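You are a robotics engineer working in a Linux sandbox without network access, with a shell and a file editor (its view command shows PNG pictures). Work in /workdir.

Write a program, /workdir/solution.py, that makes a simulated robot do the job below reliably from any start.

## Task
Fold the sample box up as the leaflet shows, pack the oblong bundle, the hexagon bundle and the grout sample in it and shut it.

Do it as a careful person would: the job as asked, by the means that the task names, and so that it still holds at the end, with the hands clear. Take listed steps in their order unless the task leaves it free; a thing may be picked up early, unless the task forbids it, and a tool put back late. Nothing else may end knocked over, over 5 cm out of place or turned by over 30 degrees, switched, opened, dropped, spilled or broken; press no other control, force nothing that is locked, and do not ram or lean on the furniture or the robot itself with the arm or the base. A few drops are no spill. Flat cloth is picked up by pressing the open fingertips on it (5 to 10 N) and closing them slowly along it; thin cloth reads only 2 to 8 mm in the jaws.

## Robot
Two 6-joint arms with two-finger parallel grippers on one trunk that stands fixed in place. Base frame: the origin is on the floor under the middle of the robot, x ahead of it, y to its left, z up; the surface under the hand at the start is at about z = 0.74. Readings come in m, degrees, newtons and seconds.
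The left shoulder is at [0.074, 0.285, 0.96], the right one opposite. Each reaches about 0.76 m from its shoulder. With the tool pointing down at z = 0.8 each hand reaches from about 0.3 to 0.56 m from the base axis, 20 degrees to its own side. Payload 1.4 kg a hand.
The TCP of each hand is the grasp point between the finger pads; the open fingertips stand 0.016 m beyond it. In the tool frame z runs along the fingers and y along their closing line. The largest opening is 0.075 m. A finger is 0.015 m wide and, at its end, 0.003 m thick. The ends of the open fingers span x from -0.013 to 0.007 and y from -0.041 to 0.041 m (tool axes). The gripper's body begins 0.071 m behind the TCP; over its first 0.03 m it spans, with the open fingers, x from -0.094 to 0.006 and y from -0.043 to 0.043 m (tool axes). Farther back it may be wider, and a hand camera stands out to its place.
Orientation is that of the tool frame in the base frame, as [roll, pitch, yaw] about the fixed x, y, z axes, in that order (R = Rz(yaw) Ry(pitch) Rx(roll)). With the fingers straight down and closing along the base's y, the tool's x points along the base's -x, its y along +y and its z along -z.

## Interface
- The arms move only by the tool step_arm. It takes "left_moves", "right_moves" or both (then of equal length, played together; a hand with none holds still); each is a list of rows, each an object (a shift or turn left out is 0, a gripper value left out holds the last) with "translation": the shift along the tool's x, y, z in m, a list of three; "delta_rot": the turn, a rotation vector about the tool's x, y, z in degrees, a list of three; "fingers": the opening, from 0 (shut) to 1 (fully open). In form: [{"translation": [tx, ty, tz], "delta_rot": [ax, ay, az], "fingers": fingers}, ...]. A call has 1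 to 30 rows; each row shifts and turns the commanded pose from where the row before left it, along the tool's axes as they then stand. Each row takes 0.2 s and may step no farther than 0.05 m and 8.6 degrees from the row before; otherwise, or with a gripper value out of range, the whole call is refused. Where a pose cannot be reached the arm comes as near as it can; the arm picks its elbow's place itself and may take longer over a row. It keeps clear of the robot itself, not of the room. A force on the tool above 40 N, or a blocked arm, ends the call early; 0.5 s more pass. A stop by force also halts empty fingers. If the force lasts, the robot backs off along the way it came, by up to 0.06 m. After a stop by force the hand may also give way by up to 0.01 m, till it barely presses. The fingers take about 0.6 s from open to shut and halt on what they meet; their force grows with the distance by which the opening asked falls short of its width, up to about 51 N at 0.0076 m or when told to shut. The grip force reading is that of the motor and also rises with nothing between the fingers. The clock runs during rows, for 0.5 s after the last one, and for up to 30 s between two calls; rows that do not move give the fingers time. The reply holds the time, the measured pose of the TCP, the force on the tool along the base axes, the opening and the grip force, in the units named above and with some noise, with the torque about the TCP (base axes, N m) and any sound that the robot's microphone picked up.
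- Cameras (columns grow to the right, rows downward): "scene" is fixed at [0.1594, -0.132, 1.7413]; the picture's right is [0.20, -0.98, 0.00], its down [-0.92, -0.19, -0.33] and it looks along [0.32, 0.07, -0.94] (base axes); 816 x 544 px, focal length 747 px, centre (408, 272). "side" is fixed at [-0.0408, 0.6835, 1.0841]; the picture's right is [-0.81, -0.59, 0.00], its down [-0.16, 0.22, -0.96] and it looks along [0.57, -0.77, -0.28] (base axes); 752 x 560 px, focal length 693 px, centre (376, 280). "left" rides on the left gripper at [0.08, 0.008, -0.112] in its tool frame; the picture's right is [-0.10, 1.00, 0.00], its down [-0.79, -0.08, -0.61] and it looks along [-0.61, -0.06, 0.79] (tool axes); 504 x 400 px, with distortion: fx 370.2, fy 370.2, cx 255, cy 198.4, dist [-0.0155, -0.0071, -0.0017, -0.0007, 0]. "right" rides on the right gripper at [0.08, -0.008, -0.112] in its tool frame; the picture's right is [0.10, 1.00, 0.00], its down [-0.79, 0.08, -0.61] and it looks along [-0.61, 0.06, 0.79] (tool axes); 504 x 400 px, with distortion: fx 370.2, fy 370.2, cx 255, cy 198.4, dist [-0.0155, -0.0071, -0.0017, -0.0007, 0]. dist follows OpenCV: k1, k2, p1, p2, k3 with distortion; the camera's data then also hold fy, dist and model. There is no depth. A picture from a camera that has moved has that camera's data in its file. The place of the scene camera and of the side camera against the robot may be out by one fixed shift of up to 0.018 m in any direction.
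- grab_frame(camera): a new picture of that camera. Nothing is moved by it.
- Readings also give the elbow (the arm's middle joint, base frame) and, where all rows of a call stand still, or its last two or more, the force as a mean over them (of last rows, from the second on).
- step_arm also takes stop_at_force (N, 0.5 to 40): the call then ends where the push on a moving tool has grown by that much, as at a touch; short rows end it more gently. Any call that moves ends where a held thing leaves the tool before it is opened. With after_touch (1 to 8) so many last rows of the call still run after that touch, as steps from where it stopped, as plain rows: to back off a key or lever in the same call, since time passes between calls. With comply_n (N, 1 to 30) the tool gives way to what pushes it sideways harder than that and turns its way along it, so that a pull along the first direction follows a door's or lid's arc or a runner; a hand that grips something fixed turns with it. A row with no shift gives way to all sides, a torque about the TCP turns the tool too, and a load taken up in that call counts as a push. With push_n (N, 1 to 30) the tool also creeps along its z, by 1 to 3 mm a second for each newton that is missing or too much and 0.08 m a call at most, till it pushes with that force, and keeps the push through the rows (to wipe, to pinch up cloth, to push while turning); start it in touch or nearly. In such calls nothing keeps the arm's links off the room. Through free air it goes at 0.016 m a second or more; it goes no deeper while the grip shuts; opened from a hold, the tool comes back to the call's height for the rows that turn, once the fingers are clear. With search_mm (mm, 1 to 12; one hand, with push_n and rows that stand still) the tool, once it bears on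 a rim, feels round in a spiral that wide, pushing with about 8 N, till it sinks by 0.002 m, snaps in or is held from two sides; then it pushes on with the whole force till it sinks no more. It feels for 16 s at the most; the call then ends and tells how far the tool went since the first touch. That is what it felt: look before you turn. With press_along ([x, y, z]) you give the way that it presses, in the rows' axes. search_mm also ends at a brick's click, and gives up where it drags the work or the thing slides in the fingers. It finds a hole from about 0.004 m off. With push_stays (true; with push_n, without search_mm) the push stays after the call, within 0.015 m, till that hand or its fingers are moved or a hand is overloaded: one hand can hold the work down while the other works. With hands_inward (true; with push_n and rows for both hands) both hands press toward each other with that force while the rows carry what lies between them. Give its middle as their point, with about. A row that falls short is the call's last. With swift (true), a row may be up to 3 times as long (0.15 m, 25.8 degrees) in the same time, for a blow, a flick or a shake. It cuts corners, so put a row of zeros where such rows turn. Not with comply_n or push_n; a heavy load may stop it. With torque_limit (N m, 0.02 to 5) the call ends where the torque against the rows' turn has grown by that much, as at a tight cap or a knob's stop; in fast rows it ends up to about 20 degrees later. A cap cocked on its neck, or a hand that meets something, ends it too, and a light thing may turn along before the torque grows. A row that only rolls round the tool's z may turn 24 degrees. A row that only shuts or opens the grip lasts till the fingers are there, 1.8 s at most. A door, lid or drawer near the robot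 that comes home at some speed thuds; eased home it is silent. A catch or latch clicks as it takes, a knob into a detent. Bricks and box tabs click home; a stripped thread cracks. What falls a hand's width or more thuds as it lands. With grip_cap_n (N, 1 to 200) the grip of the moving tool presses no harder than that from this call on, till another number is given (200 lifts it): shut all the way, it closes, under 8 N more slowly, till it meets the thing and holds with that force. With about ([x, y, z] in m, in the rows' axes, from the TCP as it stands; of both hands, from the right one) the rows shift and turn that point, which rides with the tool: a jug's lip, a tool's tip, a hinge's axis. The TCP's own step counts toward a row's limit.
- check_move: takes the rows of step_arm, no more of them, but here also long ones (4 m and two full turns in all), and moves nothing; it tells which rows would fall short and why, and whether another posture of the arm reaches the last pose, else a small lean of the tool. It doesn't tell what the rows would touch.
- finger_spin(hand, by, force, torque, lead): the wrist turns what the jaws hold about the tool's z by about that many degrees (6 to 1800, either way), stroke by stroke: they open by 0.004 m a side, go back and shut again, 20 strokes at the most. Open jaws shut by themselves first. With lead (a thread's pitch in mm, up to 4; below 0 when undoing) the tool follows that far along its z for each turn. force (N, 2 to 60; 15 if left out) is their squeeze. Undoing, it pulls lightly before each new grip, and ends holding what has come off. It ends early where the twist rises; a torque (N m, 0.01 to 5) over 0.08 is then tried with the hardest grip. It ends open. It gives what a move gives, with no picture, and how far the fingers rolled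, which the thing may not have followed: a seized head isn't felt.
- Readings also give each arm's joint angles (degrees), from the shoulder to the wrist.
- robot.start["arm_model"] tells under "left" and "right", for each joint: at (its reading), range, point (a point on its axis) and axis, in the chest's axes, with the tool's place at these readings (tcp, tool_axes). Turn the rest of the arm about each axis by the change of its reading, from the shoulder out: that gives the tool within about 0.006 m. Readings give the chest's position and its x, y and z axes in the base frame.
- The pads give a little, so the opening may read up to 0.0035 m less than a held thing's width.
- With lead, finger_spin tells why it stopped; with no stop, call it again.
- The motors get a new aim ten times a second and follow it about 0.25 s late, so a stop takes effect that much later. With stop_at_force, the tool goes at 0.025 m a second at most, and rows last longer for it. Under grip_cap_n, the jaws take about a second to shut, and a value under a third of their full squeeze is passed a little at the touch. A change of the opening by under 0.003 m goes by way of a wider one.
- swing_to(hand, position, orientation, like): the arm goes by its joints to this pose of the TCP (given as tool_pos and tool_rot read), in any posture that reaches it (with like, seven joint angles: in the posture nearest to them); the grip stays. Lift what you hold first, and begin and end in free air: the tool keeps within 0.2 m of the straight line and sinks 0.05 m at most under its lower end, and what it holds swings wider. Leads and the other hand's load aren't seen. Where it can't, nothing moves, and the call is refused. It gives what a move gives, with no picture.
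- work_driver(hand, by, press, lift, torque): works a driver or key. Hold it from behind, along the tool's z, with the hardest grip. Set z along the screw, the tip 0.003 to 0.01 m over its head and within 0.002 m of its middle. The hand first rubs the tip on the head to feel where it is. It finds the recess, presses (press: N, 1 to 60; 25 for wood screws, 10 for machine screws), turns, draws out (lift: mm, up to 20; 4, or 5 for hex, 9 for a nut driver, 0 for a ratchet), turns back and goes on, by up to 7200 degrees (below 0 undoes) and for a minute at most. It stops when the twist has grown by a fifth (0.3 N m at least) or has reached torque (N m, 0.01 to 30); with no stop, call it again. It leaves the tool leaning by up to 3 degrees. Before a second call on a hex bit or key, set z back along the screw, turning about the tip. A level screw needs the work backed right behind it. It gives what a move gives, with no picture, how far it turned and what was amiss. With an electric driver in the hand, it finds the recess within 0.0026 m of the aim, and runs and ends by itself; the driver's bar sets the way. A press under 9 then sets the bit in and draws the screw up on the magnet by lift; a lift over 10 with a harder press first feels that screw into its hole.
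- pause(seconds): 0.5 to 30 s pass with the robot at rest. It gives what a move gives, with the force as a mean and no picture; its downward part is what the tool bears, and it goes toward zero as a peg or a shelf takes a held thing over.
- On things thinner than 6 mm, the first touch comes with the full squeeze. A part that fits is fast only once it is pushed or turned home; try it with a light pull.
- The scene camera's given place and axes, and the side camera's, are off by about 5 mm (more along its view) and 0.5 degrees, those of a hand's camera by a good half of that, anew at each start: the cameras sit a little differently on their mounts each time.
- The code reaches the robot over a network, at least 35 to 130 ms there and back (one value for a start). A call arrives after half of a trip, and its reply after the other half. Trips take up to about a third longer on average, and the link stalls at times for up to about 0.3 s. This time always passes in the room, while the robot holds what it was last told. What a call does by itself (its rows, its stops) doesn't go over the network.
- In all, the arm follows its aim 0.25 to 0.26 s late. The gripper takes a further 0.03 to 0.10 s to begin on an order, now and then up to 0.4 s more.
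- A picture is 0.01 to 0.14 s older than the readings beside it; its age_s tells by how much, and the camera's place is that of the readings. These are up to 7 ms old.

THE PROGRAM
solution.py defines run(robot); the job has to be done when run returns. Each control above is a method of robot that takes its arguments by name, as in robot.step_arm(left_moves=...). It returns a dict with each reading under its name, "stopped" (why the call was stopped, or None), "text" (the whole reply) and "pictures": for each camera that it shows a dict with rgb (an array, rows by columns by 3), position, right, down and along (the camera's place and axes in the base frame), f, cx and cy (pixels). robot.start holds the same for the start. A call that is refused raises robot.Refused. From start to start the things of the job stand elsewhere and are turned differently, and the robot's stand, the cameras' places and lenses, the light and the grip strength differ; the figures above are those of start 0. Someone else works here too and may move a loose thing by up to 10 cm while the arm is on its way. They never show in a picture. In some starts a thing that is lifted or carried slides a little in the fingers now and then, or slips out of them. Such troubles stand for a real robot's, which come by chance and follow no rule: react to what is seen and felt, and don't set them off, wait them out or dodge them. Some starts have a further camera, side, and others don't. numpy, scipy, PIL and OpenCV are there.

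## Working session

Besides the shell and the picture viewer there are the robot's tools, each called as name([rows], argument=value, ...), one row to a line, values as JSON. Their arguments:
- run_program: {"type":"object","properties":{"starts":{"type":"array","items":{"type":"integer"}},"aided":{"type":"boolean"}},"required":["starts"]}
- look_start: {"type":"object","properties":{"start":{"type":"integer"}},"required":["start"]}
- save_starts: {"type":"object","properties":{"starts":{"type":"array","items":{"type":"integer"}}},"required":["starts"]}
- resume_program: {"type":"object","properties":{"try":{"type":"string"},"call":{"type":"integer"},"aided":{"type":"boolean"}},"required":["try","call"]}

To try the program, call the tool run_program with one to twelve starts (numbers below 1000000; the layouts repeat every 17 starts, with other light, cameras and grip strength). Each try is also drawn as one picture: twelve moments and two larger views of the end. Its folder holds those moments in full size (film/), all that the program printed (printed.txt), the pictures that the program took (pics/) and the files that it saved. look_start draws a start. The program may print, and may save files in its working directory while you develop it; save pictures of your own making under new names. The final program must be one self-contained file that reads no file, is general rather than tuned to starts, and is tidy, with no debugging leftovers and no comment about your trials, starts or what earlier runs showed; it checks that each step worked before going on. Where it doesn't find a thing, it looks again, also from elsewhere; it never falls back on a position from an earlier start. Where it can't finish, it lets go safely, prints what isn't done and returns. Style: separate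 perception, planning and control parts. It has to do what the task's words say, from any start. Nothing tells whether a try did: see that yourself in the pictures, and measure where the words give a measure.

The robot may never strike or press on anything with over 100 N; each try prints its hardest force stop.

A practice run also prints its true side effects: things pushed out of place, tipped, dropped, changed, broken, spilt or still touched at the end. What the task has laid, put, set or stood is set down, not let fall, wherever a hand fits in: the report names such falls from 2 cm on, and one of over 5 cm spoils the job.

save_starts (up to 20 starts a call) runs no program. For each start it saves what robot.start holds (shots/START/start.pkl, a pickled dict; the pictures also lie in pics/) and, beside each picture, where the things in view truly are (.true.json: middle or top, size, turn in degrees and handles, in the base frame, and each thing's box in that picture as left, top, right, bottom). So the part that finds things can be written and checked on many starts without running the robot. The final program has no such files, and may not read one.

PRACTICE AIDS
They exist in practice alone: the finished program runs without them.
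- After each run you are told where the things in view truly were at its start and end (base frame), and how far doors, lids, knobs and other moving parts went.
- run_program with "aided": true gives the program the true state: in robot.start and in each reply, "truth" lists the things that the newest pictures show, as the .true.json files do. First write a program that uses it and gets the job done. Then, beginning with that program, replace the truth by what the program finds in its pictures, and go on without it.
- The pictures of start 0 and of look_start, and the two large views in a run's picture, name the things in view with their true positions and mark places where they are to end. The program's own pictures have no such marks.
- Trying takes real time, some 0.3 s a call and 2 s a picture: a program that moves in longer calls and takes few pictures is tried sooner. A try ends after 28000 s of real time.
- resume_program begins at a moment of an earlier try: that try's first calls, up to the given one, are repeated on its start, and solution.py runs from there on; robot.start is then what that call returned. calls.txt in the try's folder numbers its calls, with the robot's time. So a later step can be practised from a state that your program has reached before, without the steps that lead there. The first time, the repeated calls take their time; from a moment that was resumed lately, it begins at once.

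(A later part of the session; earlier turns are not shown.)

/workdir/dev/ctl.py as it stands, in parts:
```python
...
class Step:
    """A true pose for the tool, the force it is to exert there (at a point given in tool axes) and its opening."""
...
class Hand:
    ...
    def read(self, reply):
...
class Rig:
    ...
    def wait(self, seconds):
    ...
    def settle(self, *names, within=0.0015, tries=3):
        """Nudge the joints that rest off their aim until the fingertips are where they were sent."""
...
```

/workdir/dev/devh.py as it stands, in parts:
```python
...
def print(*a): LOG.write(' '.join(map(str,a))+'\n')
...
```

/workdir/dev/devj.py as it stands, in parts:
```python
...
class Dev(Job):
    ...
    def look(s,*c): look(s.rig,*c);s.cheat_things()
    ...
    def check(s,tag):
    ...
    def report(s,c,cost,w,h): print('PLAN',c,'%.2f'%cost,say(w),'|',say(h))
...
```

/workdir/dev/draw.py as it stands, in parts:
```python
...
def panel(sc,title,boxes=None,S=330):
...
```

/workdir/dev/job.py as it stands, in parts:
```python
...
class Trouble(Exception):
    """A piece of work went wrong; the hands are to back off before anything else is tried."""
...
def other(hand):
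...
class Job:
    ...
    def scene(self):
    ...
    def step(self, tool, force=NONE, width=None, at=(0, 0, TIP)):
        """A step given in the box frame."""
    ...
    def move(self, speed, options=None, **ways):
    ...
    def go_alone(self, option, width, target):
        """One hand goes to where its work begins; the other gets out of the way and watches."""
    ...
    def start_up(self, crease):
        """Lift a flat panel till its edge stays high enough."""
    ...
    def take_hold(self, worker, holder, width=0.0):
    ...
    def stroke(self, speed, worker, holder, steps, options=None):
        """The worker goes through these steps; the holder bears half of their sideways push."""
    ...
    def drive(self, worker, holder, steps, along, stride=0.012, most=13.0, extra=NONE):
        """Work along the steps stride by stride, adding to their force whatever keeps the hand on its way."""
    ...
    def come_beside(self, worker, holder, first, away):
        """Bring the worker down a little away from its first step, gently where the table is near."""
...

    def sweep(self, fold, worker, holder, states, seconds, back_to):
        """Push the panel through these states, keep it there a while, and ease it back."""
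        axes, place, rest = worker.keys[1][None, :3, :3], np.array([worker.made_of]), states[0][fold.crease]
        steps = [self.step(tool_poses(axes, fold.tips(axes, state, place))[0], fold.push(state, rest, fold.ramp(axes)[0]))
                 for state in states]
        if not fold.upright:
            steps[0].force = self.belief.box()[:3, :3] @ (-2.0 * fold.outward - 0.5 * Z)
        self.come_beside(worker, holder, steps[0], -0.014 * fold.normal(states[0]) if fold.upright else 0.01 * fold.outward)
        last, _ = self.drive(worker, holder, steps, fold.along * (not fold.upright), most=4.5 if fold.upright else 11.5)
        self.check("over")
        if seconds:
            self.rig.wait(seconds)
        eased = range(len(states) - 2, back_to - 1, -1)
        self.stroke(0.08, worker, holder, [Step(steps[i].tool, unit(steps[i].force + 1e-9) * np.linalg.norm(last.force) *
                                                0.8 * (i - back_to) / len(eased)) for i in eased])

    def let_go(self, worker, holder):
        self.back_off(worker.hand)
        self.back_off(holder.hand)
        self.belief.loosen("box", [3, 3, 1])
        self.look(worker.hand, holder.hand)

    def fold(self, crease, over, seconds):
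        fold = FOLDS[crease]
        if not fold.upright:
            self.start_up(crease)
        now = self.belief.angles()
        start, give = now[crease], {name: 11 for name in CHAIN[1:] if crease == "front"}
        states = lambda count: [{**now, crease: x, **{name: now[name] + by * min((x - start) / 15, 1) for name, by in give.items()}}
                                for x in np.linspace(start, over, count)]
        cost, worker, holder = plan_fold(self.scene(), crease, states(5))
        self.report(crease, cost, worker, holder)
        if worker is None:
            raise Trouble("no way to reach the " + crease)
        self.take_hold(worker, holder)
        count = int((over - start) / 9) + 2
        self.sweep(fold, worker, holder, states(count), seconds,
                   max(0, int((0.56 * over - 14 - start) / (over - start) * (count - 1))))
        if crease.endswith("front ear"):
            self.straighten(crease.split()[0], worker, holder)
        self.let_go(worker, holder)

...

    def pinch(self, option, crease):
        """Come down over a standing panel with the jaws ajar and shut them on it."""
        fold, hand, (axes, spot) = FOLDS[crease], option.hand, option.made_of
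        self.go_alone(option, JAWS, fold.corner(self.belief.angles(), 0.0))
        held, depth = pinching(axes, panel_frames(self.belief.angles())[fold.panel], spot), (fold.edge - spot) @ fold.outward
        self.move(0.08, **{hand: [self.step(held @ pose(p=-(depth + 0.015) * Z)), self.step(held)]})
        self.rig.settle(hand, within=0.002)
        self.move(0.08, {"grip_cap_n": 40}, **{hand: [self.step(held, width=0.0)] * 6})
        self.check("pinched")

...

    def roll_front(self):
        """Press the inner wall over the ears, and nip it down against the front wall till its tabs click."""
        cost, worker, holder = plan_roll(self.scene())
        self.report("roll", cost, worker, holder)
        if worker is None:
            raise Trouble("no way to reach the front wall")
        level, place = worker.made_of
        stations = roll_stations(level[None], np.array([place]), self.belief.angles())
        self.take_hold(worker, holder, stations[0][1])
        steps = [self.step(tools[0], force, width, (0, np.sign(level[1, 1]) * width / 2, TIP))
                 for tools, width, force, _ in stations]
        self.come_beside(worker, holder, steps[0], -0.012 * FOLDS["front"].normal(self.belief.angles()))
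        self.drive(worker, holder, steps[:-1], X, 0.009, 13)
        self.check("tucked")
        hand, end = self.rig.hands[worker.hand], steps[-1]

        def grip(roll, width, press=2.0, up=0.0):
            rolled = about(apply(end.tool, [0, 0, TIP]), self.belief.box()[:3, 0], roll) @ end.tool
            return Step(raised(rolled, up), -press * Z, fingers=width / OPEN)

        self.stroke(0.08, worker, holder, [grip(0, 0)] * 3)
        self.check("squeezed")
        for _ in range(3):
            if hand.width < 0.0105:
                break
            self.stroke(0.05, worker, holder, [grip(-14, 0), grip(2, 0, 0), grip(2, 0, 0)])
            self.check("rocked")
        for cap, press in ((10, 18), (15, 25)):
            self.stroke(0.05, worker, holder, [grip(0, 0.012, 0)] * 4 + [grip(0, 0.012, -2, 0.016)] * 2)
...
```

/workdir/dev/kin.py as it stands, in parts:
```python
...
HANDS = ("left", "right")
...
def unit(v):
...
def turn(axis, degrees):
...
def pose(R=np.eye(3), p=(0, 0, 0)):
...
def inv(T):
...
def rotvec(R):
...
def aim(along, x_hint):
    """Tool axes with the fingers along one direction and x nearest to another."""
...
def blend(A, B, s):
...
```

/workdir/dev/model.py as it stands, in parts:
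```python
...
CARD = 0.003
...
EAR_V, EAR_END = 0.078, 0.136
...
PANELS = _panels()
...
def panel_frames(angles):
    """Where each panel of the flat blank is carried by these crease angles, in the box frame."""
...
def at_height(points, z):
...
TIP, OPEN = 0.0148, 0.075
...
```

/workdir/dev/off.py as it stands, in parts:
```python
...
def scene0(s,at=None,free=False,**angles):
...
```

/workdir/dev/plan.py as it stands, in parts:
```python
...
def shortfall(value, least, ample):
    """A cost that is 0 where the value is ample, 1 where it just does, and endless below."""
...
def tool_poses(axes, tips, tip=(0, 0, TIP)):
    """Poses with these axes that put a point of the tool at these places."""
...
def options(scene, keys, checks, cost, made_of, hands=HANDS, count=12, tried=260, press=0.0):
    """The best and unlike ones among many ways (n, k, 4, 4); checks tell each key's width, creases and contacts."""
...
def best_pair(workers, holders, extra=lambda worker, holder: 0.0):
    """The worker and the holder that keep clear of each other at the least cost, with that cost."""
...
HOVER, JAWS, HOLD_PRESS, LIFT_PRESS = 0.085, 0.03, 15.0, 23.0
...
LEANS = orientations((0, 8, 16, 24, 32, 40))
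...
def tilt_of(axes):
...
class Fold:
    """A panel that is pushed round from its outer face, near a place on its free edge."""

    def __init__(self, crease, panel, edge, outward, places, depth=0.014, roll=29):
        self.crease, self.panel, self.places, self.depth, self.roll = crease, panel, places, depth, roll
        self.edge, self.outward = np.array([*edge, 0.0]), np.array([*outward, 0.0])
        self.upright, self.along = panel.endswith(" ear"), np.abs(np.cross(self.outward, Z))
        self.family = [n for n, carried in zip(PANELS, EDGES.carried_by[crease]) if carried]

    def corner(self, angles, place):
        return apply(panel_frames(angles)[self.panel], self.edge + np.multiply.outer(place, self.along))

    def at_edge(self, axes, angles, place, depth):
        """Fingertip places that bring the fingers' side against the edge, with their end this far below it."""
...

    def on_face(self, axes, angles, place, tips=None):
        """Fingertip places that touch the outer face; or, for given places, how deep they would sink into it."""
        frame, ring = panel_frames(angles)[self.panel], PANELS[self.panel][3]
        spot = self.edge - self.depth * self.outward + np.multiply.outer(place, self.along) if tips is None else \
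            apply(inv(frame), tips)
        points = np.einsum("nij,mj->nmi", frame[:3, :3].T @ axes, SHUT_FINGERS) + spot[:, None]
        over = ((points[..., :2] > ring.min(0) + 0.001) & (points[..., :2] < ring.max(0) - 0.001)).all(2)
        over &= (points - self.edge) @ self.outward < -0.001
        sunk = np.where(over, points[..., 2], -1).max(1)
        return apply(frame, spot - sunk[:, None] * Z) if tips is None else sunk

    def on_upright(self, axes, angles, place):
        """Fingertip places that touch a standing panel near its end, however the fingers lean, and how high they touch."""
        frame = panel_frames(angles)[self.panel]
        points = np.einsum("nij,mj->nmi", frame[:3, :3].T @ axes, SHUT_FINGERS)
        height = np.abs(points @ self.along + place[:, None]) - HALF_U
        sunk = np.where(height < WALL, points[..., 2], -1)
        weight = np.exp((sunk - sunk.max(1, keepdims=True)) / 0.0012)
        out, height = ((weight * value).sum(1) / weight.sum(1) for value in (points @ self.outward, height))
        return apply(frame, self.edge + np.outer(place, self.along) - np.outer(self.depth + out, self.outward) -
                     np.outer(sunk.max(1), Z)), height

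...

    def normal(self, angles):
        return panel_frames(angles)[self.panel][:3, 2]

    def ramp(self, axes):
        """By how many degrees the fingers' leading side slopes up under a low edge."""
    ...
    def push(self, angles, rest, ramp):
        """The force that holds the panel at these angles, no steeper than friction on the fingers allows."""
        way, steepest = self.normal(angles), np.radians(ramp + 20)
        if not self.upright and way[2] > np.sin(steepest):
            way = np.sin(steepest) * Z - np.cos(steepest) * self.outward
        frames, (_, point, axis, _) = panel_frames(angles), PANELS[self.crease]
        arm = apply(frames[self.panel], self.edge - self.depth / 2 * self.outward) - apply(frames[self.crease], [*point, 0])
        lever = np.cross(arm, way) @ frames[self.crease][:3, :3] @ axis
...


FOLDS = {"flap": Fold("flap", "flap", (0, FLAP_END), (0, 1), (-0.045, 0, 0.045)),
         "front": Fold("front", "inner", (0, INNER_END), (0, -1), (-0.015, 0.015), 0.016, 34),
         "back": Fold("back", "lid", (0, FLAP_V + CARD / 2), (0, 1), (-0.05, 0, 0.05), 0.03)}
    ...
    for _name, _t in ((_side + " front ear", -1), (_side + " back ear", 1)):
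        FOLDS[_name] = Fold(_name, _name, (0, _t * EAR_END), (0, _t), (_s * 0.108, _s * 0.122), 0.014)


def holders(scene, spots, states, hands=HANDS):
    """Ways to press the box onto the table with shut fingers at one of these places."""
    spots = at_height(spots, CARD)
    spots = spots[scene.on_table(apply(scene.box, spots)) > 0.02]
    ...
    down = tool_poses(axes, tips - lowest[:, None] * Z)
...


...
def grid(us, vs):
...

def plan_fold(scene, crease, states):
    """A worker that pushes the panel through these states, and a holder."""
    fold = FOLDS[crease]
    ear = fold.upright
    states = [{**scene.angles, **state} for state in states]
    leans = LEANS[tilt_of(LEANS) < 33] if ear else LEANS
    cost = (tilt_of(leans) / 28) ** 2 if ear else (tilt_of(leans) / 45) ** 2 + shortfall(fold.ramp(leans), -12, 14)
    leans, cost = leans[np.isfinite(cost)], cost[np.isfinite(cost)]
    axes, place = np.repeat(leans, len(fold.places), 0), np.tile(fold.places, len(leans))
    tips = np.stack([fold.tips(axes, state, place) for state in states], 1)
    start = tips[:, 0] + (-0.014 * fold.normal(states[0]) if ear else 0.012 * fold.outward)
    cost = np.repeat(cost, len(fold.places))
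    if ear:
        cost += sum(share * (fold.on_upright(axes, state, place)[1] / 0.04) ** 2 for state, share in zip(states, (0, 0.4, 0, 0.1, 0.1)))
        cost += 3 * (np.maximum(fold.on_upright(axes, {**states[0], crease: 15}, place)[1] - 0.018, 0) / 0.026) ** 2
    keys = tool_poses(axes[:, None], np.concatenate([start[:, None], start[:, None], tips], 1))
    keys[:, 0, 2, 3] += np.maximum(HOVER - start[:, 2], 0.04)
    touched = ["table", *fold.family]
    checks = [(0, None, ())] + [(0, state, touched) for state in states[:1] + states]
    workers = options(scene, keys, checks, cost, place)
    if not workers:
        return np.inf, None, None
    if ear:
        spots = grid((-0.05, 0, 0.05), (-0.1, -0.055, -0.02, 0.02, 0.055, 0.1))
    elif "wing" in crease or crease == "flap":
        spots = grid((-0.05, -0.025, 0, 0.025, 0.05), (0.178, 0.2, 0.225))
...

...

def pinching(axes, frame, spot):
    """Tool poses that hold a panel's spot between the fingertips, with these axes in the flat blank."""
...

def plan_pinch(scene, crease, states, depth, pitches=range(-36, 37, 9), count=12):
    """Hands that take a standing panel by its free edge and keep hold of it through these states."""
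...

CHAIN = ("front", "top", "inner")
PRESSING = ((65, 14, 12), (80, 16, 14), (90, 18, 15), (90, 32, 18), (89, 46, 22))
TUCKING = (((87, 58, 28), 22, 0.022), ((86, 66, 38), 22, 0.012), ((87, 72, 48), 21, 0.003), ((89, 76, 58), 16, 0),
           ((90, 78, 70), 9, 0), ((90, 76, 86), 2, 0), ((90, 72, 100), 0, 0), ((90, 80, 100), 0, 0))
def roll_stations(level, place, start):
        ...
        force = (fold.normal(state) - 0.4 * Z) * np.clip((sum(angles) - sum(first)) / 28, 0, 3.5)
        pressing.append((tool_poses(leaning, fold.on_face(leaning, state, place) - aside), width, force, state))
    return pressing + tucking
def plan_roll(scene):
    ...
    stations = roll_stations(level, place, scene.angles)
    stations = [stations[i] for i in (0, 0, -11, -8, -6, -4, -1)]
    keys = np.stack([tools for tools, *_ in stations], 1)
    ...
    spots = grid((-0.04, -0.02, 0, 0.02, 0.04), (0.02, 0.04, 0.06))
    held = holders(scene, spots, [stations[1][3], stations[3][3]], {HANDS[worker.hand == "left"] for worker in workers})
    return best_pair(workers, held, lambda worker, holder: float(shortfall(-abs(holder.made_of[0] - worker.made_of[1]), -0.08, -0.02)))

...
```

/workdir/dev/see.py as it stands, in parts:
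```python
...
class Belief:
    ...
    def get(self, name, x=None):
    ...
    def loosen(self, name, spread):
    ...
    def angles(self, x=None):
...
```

View /tmp/m.png

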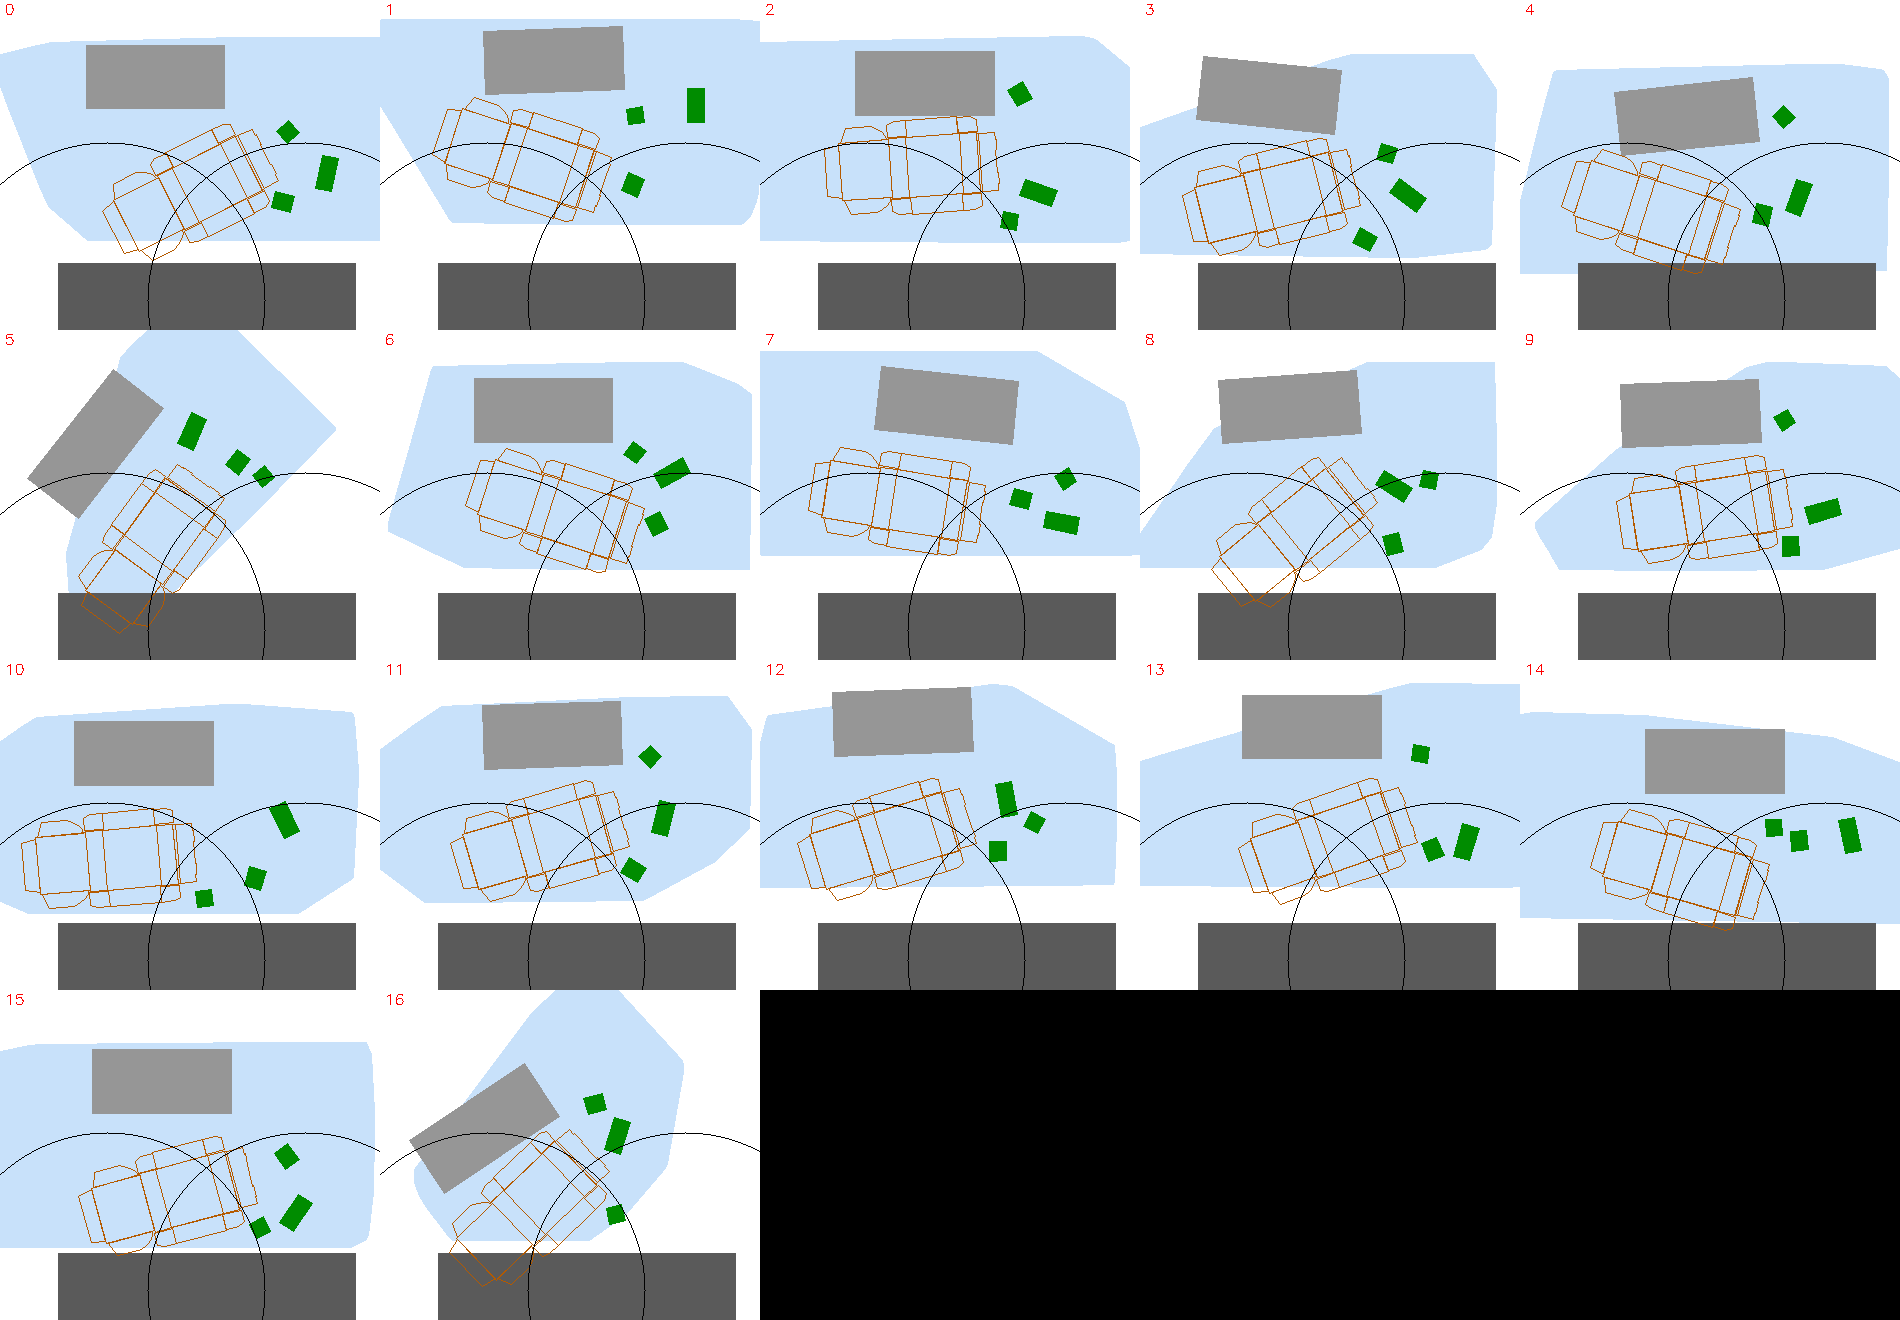

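```bash
cd /workdir; grep -H -E 'CHECK (tucked|squeezed|rocked|wiped|capped|loose|open|nip|clos|press)' runs/02[3-9]*/log.txt | sed 's/runs\///; s/\/log.txt//; s/\[0\.[0-9]*, [-0-9.]*, \(0\.[0-9]*\)\] [-0-9.]*/\1/; s/ l: .* r:/ r:/' | cut -c1-210 | head -60
```

```text
023_start0:  CHECK opened 0.741 far=70 fbe=86 ffe=101 front=94 inner=15 near=71 nbe=87 nfe=101 top=17  r: w=69.2 miss=[ 1.  -4.5  0.6] Fz=2.8
024_start0:  CHECK opened 0.741 far=81 fbe=83 ffe=76 front=4 inner=46 near=86 nbe=80 nfe=80 top=11  r: w=58.6 miss=[0.4 2.2 0.2] Fz=0.1
024_start0:  CHECK tucked 0.741 far=81 fbe=83 ffe=76 front=4 inner=46 near=86 nbe=80 nfe=80 top=11  r: w=9.9 miss=[-0.1  0.4  1.7] Fz=0.3
024_start0:  CHECK squeezed 0.741 far=81 fbe=83 ffe=76 front=4 inner=46 near=86 nbe=80 nfe=80 top=11  r: w=0.2 miss=[-0.2  1.   1.6] Fz=0.6
024_start0:  CHECK open 0.741 far=81 fbe=83 ffe=76 front=4 inner=46 near=86 nbe=80 nfe=80 top=11  r: w=29.9 miss=[0.1 1.2 1.5] Fz=-0.8
024_start17:  CHECK opened 0.741 far=75 fbe=86 ffe=80 inner=6 near=87 nbe=80 nfe=80 top=45  r: w=58.4 miss=[-3.5  1.  -2.8] Fz=0.5
024_start17:  CHECK tucked 0.741 far=75 fbe=86 ffe=80 inner=6 near=87 nbe=80 nfe=80 top=45  r: w=10.5 miss=[-0.2  1.7  0.5] Fz=0.3
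024_start17:  CHECK squeezed 0.741 far=75 fbe=86 ffe=80 inner=6 near=87 nbe=80 nfe=80 top=45  r: w=0.0 miss=[0.6 1.4 1.1] Fz=0.4
024_start17:  CHECK open 0.741 far=75 fbe=86 ffe=80 inner=6 near=87 nbe=80 nfe=80 top=45  r: w=29.9 miss=[0.1 1.5 0.8] Fz=-0.3
025_start0:  CHECK opened 0.741 far=76 fbe=86 ffe=79 front=20 inner=76 near=75 nbe=80 nfe=81 top=18  r: w=62.6 miss=[ 2.1  1.  -0.8] Fz=2.7
025_start0:  CHECK tucked 0.741 far=74 fbe=86 ffe=79 front=28 inner=79 near=74 nbe=80 nfe=85 top=13  r: w=9.8 miss=[11.6  3.3  1.9] Fz=-1.1
025_start0:  CHECK squeezed 0.741 far=74 fbe=86 ffe=79 front=29 inner=79 near=74 nbe=80 nfe=85 top=13  r: w=0.2 miss=[11.6  3.3  1.9] Fz=-1.6
025_start0:  CHECK open 0.741 far=74 fbe=86 ffe=79 front=25 inner=72 near=74 nbe=80 nfe=85 top=11  r: w=29.8 miss=[3.4 3.  2.1] Fz=0.9
025_start17:  CHECK opened 0.741 far=70 fbe=84 ffe=79 front=23 inner=77 near=82 nbe=89 nfe=85 top=19  r: w=62.8 miss=[ 0.8 -3.9 -3.4] Fz=3.5
025_start17:  CHECK tucked 0.741 far=70 fbe=84 ffe=83 front=25 inner=95 near=78 nbe=89 nfe=85 top=13  r: w=9.1 miss=[2.1 1.7 2.7] Fz=0.2
025_start17:  CHECK squeezed 0.741 far=70 fbe=84 ffe=83 front=29 inner=83 near=78 nbe=89 nfe=85 top=13  r: w=0.0 miss=[2.2 2.5 2.9] Fz=0.2
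025_start17:  CHECK open 0.741 far=70 fbe=84 ffe=83 front=22 inner=78 near=78 nbe=89 nfe=85 top=11  r: w=29.9 miss=[2.3 2.1 2.7] Fz=-0.1
029_start0:  CHECK tucked 0.741 far=88 fbe=70 ffe=90 front=90 inner=120 near=88 nbe=83 nfe=90 top=56  r: w=11.3 miss=[ 2.8 -0.6  5.3] Fz=-0.4
029_start0:  CHECK squeezed 0.741 far=88 fbe=70 ffe=90 front=91 inner=122 near=88 nbe=83 nfe=90 top=58  r: w=8.5 miss=[2.8 0.3 5.7] Fz=0.7
029_start0:  CHECK pressed 0.741 far=88 fbe=70 ffe=90 front=90 inner=122 near=88 nbe=83 nfe=90 top=58  r: w=8.5 miss=[3.3 0.  6.2] Fz=8.1
029_start0:  CHECK rocked 0.746 back=3 far=88 fbe=70 ffe=90 front=90 inner=119 near=88 nbe=83 nfe=90 top=61  r: w=9.7 miss=[ 2.5 -3.3 -2.3] Fz=9.3
029_start0:  CHECK rocked 0.741 far=88 fbe=70 ffe=90 front=90 inner=120 near=88 nbe=83 nfe=90 top=59  r: w=8.4 miss=[ 2.3 -0.2  5.6] Fz=2.6
029_start0:  CHECK open 0.741 far=88 fbe=70 ffe=90 front=89 inner=110 near=88 nbe=83 nfe=90 top=50  r: w=30.4 miss=[ 2.8 -5.   5.5] Fz=-1.0
029_start17:  CHECK tucked 0.741 far=88 fbe=84 ffe=90 front=90 inner=120 near=88 nbe=22 nfe=90 top=58  r: w=10.3 miss=[ 2.5 -5.4 10.4] Fz=0.7
029_start17:  CHECK squeezed 0.741 far=88 fbe=84 ffe=90 front=90 inner=121 near=88 nbe=22 nfe=90 top=58  r: w=8.2 miss=[ 2.6 -4.8 10.2] Fz=-0.6
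029_start17:  CHECK pressed 0.741 far=88 fbe=84 ffe=90 front=90 inner=121 near=88 nbe=22 nfe=90 top=58  r: w=8.2 miss=[ 3.3 -4.4 11.3] Fz=7.1
029_start17:  CHECK rocked 0.747 back=3 far=88 fbe=84 ffe=90 front=90 inner=119 near=88 nbe=22 nfe=90 top=60  r: w=9.7 miss=[-0.1 -5.9 -0.2] Fz=4.1
029_start17:  CHECK rocked 0.741 far=88 fbe=84 ffe=90 front=90 inner=120 near=88 nbe=22 nfe=90 top=59  r: w=8.4 miss=[ 0.1 -5.8 10.2] Fz=-0.6
029_start17:  CHECK open 0.741 far=88 fbe=84 ffe=90 front=89 inner=112 near=88 nbe=22 nfe=90 top=50  r: w=30.5 miss=[-0.9 -4.1  7.8] Fz=-1.1
029_start34:  CHECK tucked 0.741 far=90 fbe=88 ffe=90 front=89 inner=74 near=90 nbe=84 nfe=90 top=89  r: w=16.7 miss=[ 1.1 -2.7 -5.9] Fz=14.9
029_start34:  CHECK squeezed 0.741 far=90 fbe=88 ffe=90 front=89 inner=75 near=90 nbe=84 nfe=90 top=88  r: w=16.5 miss=[ 1.2 -2.7 -5.8] Fz=14.5
029_start34:  CHECK pressed 0.741 far=90 fbe=88 ffe=90 front=89 inner=76 near=90 nbe=84 nfe=90 top=87  r: w=16.0 miss=[ 1.9 -2.9 -5.4] Fz=21.2
029_start34:  CHECK rocked 0.741 far=89 fbe=88 ffe=92 front=91 inner=84 near=89 nbe=84 nfe=92 top=81  r: w=17.9 miss=[ 1.2 -6.1 -7.7] Fz=15.5
029_start34:  CHECK rocked 0.741 far=88 fbe=88 ffe=90 front=90 inner=111 near=88 nbe=84 nfe=90 top=69  r: w=8.5 miss=[ 1.1  0.2 -7.7] Fz=12.3
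029_start34:  CHECK open 0.741 far=88 fbe=88 ffe=89 front=88 inner=86 near=88 nbe=84 nfe=89 top=71  r: w=30.4 miss=[-0.  -4.1 -4.3] Fz=0.7
```

```bash
cd /workdir; cp -r dev /tmp/dev_bak_030; python3 - <<'E'
p='/workdir/dev/plan.py';s=open(p).read()
a=s.index("    def on_upright(self");b=s.index("    def normal(self, angles):")
s=s[:a]+'''    def tips(self, axes, angles, place, depth):
        """Fingertip places that touch the panel without sliding on it as it turns."""
        face = self.on_face(axes, angles, place, depth)
        if (panel_frames(angles)[self.panel][:3, :3] @ self.outward) @ self.outward < -0.2:
            return face
        edge = self.at_edge(axes, angles, place, depth)
        return np.where((self.on_face(axes, angles, place, depth, edge) > 0.001)[:, None], face, edge)

'''+s[b:]
s=s.replace("def on_face(self, axes, angles, place, tips=None):","def on_face(self, axes, angles, place, depth, tips=None):").replace("spot = self.edge - self.depth * self.outward + np.multiply","spot = self.edge - depth * self.outward + np.multiply")
s=s.replace('self.upright, self.along = panel.endswith(" ear"), np.abs(np.cross(self.outward, Z))','self.along = np.abs(np.cross(self.outward, Z))')
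s=s.replace("if not self.upright and way[2] > np.sin(steepest):","if way[2] > np.sin(steepest):")
s=s.replace("FOLDS[_name] = Fold(_name, _name, (0, _t * EAR_END), (0, _t), (_s * 0.108, _s * 0.122), 0.014)","FOLDS[_name] = Fold(_name, _name, (_s * 0.141, 0), (_s, 0), (_t * 0.108, _t * 0.116))")
s=s.replace('"""A panel that is pushed round from its outer face, near a place on its free edge."""','"""A panel that is pushed round or pinched near a place on its free edge."""')
a=s.index("def plan_fold(scene");b=s.index("def pinching(")
s=s[:a]+'''def plan_fold(scene, crease, states):
    """A worker that pushes the panel through these states, and a holder."""
    fold = FOLDS[crease]
    states = [{**scene.angles, **state} for state in states]
    cost = (tilt_of(LEANS) / 45) ** 2 + shortfall(fold.ramp(LEANS), -12, 14)
    leans, cost = LEANS[np.isfinite(cost)], cost[np.isfinite(cost)]
    axes, place = np.repeat(leans, len(fold.places), 0), np.tile(fold.places, len(leans))
    tips = np.stack([fold.tips(axes, state, place, fold.depth) for state in states], 1)
    start = tips[:, 0] + 0.012 * fold.outward
    keys = tool_poses(axes[:, None], np.concatenate([start[:, None], start[:, None], tips], 1))
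    keys[:, 0, 2, 3] += np.maximum(HOVER - start[:, 2], 0.04)
    touched = ["table", *fold.family]
    checks = [(0, None, ())] + [(0, state, touched) for state in states[:1] + states]
    workers = options(scene, keys, checks, np.repeat(cost, len(fold.places)), place)
    if "wing" in crease or crease == "flap":
        spots = grid((-0.05, -0.025, 0, 0.025, 0.05), (0.178, 0.2, 0.225))
    else:
        spots = grid((-0.05, -0.025, 0, 0.025, 0.05), (-0.055, -0.025, 0, 0.03, 0.06))
    spots = spots[((at_height(spots, 0) - fold.edge) @ fold.outward > -0.18) | (crease in ("front", "back"))]
    held = holders(scene, spots, [states[0], states[len(states) // 2], states[-1]], workers)
    return best_pair(workers, held, lambda worker, holder: float(
        shortfall(-abs(holder.made_of @ fold.along - worker.made_of), -0.09, -0.02)))


'''+s[b:]
s=s.replace("def holders(scene, spots, states, hands=HANDS):\n    \"\"\"Ways to press the box onto the table with shut fingers at one of these places.\"\"\"\n","def holders(scene, spots, states, workers):\n    \"\"\"Ways for the workers' other hand to press the box onto the table at one of these places.\"\"\"\n    hands = [hand for hand in HANDS if any(worker.hand != hand for worker in workers)]\n")
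s=s.replace('{HANDS[worker.hand == "left"] for worker in workers})\n    return best_pair(workers, held, lambda worker, holder: float(shortfall(-abs(holder.made_of[0]','workers)\n    return best_pair(workers, held, lambda worker, holder: float(shortfall(-abs(holder.made_of[0]')
a=s.index("def plan_pinch(");b=s.index('CHAIN = (')
s=s[:a]+'''def plan_pinch(scene, crease, states, depth=0.02, pitches=range(-36, 37, 9), count=12, shifts=()):
    """Hands that take a standing panel by its free edge and keep hold of it through these states or shifts of the box."""
    fold = FOLDS[crease]
    grips = np.array([aim(-fold.outward, s * fold.along) @ turn(Y, pitch) for s in (-1, 1) for pitch in pitches])
    axes, place = np.repeat(grips, len(fold.places), 0), np.tile(fold.places, len(grips))
    spots = fold.edge - depth * fold.outward + np.outer(place, fold.along)
    frames = [panel_frames({**scene.angles, **state})[fold.panel] for state in states]
    keys = np.stack([pinching(axes, frames[0], spots + (depth + 0.025) * fold.outward)] +
                    [pinching(axes, frame, spots) for frame in frames] +
                    [pinching(axes, shift @ frames[-1], spots) for shift in shifts], 1)
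    checks = [(JAWS, states[0], ()), (JAWS, states[0], fold.family)] + [(CARD, state, fold.family) for state in states[1:]]
    checks += [(JAWS, None, PANELS)] * len(shifts)
    return options(scene, keys, checks, (axes[:, :, 2] @ fold.along) ** 2, list(zip(axes, spots)), count=count)


def ear_states(ear, angles, goal, count):
    """An ear swings round while its side leans out enough to keep it off the floor."""
    side = PANELS[ear][0]
    return [{ear: e, side: np.interp(e - angles[ear], [0, 25], [angles[side], 85])} for e in np.linspace(angles[ear], goal, count)]


def plan_ear(scene, ear, goal):
    """A worker that pinches an ear and turns it to this angle, and a holder."""
    states = ear_states(ear, scene.angles, goal, 5)
    workers = plan_pinch(scene, ear, states, pitches=range(-20, 21, 5))
    spots = grid((-0.05, 0, 0.05), (-0.165, -0.11, -0.055, 0, 0.055, 0.11, 0.165))
    return best_pair(workers, holders(scene, spots, states[::2], workers), lambda worker, holder: float(
        shortfall(-np.linalg.norm(holder.made_of[:2] - worker.keys[3][:2, 3]), -0.35, -0.15)))


def plan_slide(scene, goal):
    """A hand that pinches a standing wall and slides the box to this pose."""
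    shifts = [inv(scene.box) @ blend(scene.box, goal, share) for share in (0.5, 1)]
    found = [(option, wall) for wall in ("near", "far") if scene.angles[wall] > 55
             for option in plan_pinch(scene, wall, [{}], count=1, shifts=shifts)]
    return min(found, key=lambda pair: pair[0].cost, default=(None, None))


'''+s[b:]
s=s.replace("fold.on_face(leaning, state, place) - aside","fold.on_face(leaning, state, place, fold.depth) - aside")
s=s.replace("stations = [stations[i] for i in (0, 0, -11, -8, -6, -4, -1)]","stations = [stations[i] for i in (0, 0, (len(stations) - len(TUCKING)) // 2, -8, -6, -4, -1)]")
open(p,'w').write(s)

p='/workdir/dev/job.py';s=open(p).read()
a=s.index("    def sweep(self");b=s.index("    def let_go(")
s=s[:a]+'''    def sweep(self, fold, worker, holder, now, over, seconds, most):
        """Push the panel round to this angle, keep it there a while, and ease it back. Tells the angles it is left at."""
        axes, place, start = worker.keys[1][None, :3, :3], np.array([worker.made_of]), now[fold.crease]
        depth = min(fold.depth, fold.corner(now, 0.0)[2] - 0.001)
        states = fold.states(now, over, int((over - start) / 9) + 2)
        steps = [self.step(tool_poses(axes, fold.tips(axes, state, place, depth))[0], fold.push(state, start, fold.ramp(axes)[0]))
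                 for state in states]
        steps[0].force = self.belief.box()[:3, :3] @ (-2.0 * fold.outward - 0.5 * Z)
        self.come_beside(worker, holder, steps[0], 0.01 * fold.outward)
        last, _ = self.drive(worker, holder, steps, fold.along, most=most)
        self.check("over")
        if seconds:
            self.rig.wait(seconds)
        rest = max(start, 0.58 * over - 7)
        eased = [i for i in range(len(states) - 2, -1, -1) if states[i + 1][fold.crease] > rest - 7]
        self.stroke(0.08, worker, holder, [Step(steps[i].tool, unit(steps[i].force + 1e-9) * np.linalg.norm(last.force) *
                                                0.8 * (i - eased[-1]) / len(eased)) for i in eased])
        return {**now, fold.crease: rest}

'''+s[b:]
a=s.index("    def fold(self");b=s.index("    def pinch(self")
s=s[:a]+'''    def fold(self, crease, over, seconds, most=11.5):
        fold = FOLDS[crease]
        self.start_up(crease)
        now = self.belief.angles()
        cost, worker, holder = plan_fold(self.scene(), crease, fold.states(now, over, 5))
        self.report(crease, cost, worker, holder)
        if worker is None:
            raise Trouble("no way to reach the " + crease)
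        self.take_hold(worker, holder)
        if fold.corner(now, 0.0)[2] < fold.depth + 0.004 and over > 90:
            now = self.sweep(fold, worker, holder, now, 62, 0, most)
        self.sweep(fold, worker, holder, now, over, seconds, most)
        self.let_go(worker, holder)

    def turn_ear(self, ear):
        """Pinch an ear, turn it as far as the wrist goes, and leave its side upright."""
        for goal in (150, 125, 100, 75):
            cost, worker, holder = plan_ear(self.scene(), ear, goal)
            if cost < 4:
                break
        self.report(ear + " %d" % goal, cost, worker, holder)
        if worker is None:
            raise Trouble("no way to reach the " + ear)
        self.take_hold(worker, holder, JAWS)
        (axes, spot), now = worker.made_of, self.belief.angles()
        self.shut_on(worker, ear)
        held = lambda state, moment=0.0: self.step(pinching(axes, panel_frames(state)[ear], spot), moment * panel_frames(state)[ear][:3, 2])
        self.stroke(0.12, worker, holder, [held(state, 1.0) for state in ear_states(ear, now, goal, 12)[1:]])
        self.check("turned")
        self.rig.wait(2)
        rest = {ear: 0.6 * goal - 5, PANELS[ear][0]: 91}
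        self.stroke(0.12, worker, holder, [held({**rest, ear: (goal + rest[ear]) / 2}), held(rest)])
        self.check("back")
        self.open_off(worker.hand)
        self.let_go(worker, holder)

    def slide(self, goal):
        """Take the box by a standing wall and slide it to this pose."""
        option, wall = plan_slide(self.scene(), goal)
        self.report("slide", 0, option, None)
        if option is None:
            raise Trouble("no way to slide the box")
        self.go_alone(option, JAWS, FOLDS[wall].corner(self.belief.angles(), 0.0))
        self.shut_on(option, wall)
        box, hand = self.belief.box(), option.hand
        held = inv(box) @ self.rig.hands[hand].last.tool
        self.move(0.08, **{hand: [blend(box, goal, share) @ held for share in np.linspace(0, 1, 9)[1:]]})
        self.belief.get("box")[:] += [*(1000 * (goal - box)[:2, 3]), rotvec(goal[:3, :3] @ box[:3, :3].T)[2]]
        self.open_off(hand)
        self.belief.loosen("box", [5, 5, 2])
        self.look(hand, other(hand))

    def shut_on(self, option, crease):
        """Come down over a standing panel with the jaws ajar and shut them on it."""
        fold, hand, (axes, spot) = FOLDS[crease], option.hand, option.made_of
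        held, depth = pinching(axes, panel_frames(self.belief.angles())[fold.panel], spot), (fold.edge - spot) @ fold.outward
        self.move(0.08, **{hand: [self.step(held @ pose(p=-(depth + 0.015) * Z)), self.step(held)]})
        self.rig.settle(hand, within=0.002)
        self.move(0.08, {"grip_cap_n": 30}, **{hand: [self.step(held, width=0.0)] * 5})
        self.check("pinched")

    def open_off(self, hand, back=0.04):
        last = self.rig.hands[hand].last
        opened = Step(last.tool, fingers=0.022 / OPEN)
        self.move(0.1, {"grip_cap_n": 200}, **{hand: [Step(last.tool), opened, opened, opened, Step(last.tool @ pose(p=-back * Z))]})

'''+s[s.index("    def roll_front("):]
a=s.index("        self.stroke(0.08, worker, holder, [grip(0, 0)] * 3)")
s=s[:a]+'''        self.stroke(0.08, worker, holder, [grip(0, 0, 0)] * 3)
        self.check("squeezed")
        for _ in range(3):
            if hand.width < 0.0105:
                break
            self.stroke(0.05, worker, holder, [grip(-12, 0, 0), grip(2, 0, 0), grip(2, 0, 0)])
            self.check("rocked")
        for cap, press in ((16, 22), (9, 16), (22, 30)):
            self.stroke(0.05, worker, holder, [grip(0, 0, 0)] * 7, {"grip_cap_n": cap})
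            self.check("capped")
            self.stroke(0.05, worker, holder, [grip(0, 0, press)] * 3)
            self.check("wiped")
            self.stroke(0.05, worker, holder, [grip(0, 0, 0)] * 2)
        self.stroke(0.08, worker, holder, [grip(0, 0.03, 0)] * 4, {"grip_cap_n": 200})
        self.check("open")
        self.let_go(worker, holder)
'''
s=s.replace("self.drive(worker, holder, steps[:-1], X, 0.009, 13)","self.drive(worker, holder, steps[:-3], X, 0.009, 13)")
open(p,'w').write(s)
p='/workdir/dev/plan.py';s=open(p).read()
s=s.replace("    def corner(self, angles, place):",'''    def states(self, now, over, count):
        """The creases as the panel is pushed round; those between it and the pushed edge give a little."""
        start, between = now[self.crease], self.family[1:self.family.index(self.panel) + 1]
        return [{**now, self.crease: x, **{name: now[name] + 11 * min((x - start) / 15, 1) for name in between}}
                for x in np.linspace(start, over, count)]

    def corner(self, angles, place):''')
open(p,'w').write(s)
E
cat > dev/t5.py <<'E'
exec(open('/workdir/dev/off.py').read())
import time
for at in ((.36,.01,0),(.36,.01,15),(.36,.01,-15),(.39,.01,0),(.36,.08,0),(.36,.08,-15),(.33,.15,0),(.39,.15,-15)):
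    print(at)
    for c in('near back ear','far back ear','near front ear','far front ear'):
        out=[]
        for e0,g in((-20,150),(-20,100),(-20,75),(38,150)):
            sc=scene0(0,at,True,near=88,far=88,**{c:e0});t=time.time()
            cost,w,h=plan_ear(sc,c,g);out.append('%.1f%s'%(cost,w.hand[0] if w else ' '))
        print('  ',c,out,'%.1fs'%(time.time()-t))
E
python3 dev/t5.py
```

```text
(0.36, 0.01, 0)
   near back ear ['inf ', 'inf ', '2.7l', '0.4l'] 0.7s
   far back ear ['1.0l', '0.3l', '0.2l', '0.9l'] 0.7s
   near front ear ['inf ', 'inf ', '2.6r', '0.4r'] 1.5s
   far front ear ['1.0r', '0.2r', '0.2r', '1.0r'] 0.7s
(0.36, 0.01, 15)
   near back ear ['inf ', 'inf ', 'inf ', '0.4l'] 0.7s
   far back ear ['1.5l', '0.3l', '0.2l', '1.4l'] 0.6s
   near front ear ['inf ', '2.0l', 'inf ', '0.5r'] 0.7s
   far front ear ['1.6r', '0.5r', '0.5r', '1.0r'] 0.7s
(0.36, 0.01, -15)
   near back ear ['2.1l', '1.8l', '1.7l', '0.4l'] 0.7s
   far back ear ['1.4l', '0.4l', '0.4l', '0.9l'] 0.7s
   near front ear ['inf ', 'inf ', 'inf ', '0.5r'] 1.4s
   far front ear ['1.6r', '0.2r', '0.2r', '1.5r'] 0.7s
(0.39, 0.01, 0)
   near back ear ['inf ', 'inf ', 'inf ', '0.4l'] 1.2s
   far back ear ['1.0l', '0.3l', '0.2l', '0.9l'] 0.6s
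   near front ear ['inf ', 'inf ', '1.9l', '0.4r'] 1.1s
   far front ear ['1.3r', '0.2r', '0.2r', '1.2r'] 0.5s
(0.36, 0.08, 0)
   near back ear ['inf ', 'inf ', 'inf ', '0.4l'] 0.5s
   far back ear ['1.0l', '0.3l', '0.2l', '0.9l'] 0.5s
   near front ear ['inf ', 'inf ', '0.8r', '0.6r'] 1.2s
   far front ear ['inf ', '0.3r', '0.2r', 'inf '] 0.7s
(0.36, 0.08, -15)
   near back ear ['1.2l', '0.7l', '0.8l', '0.4l'] 0.7s
   far back ear ['1.6l', '0.6l', '0.6l', '0.9l'] 0.6s
   near front ear ['inf ', 'inf ', 'inf ', '1.2r'] 1.2s
   far front ear ['inf ', '0.2r', '0.1r', 'inf '] 0.7s
(0.33, 0.15, 0)
   near back ear ['inf ', 'inf ', 'inf ', '0.4l'] 0.5s
   far back ear ['1.5l', '0.4l', '0.4l', '0.9l'] 0.6s
   near front ear ['inf ', 'inf ', 'inf ', 'inf '] 0.6s
   far front ear ['inf ', '0.5r', '0.4r', 'inf '] 0.8s
(0.39, 0.15, -15)
   near back ear ['0.5l', '0.1l', '0.1l', '0.4l'] 0.7s
   far back ear ['inf ', '1.3l', '1.4l', '0.9l'] 0.7s
   near front ear ['inf ', '1.6r', '0.9r', 'inf '] 0.7s
   far front ear ['inf ', '0.9r', '0.3r', '2.8l'] 0.6s
```

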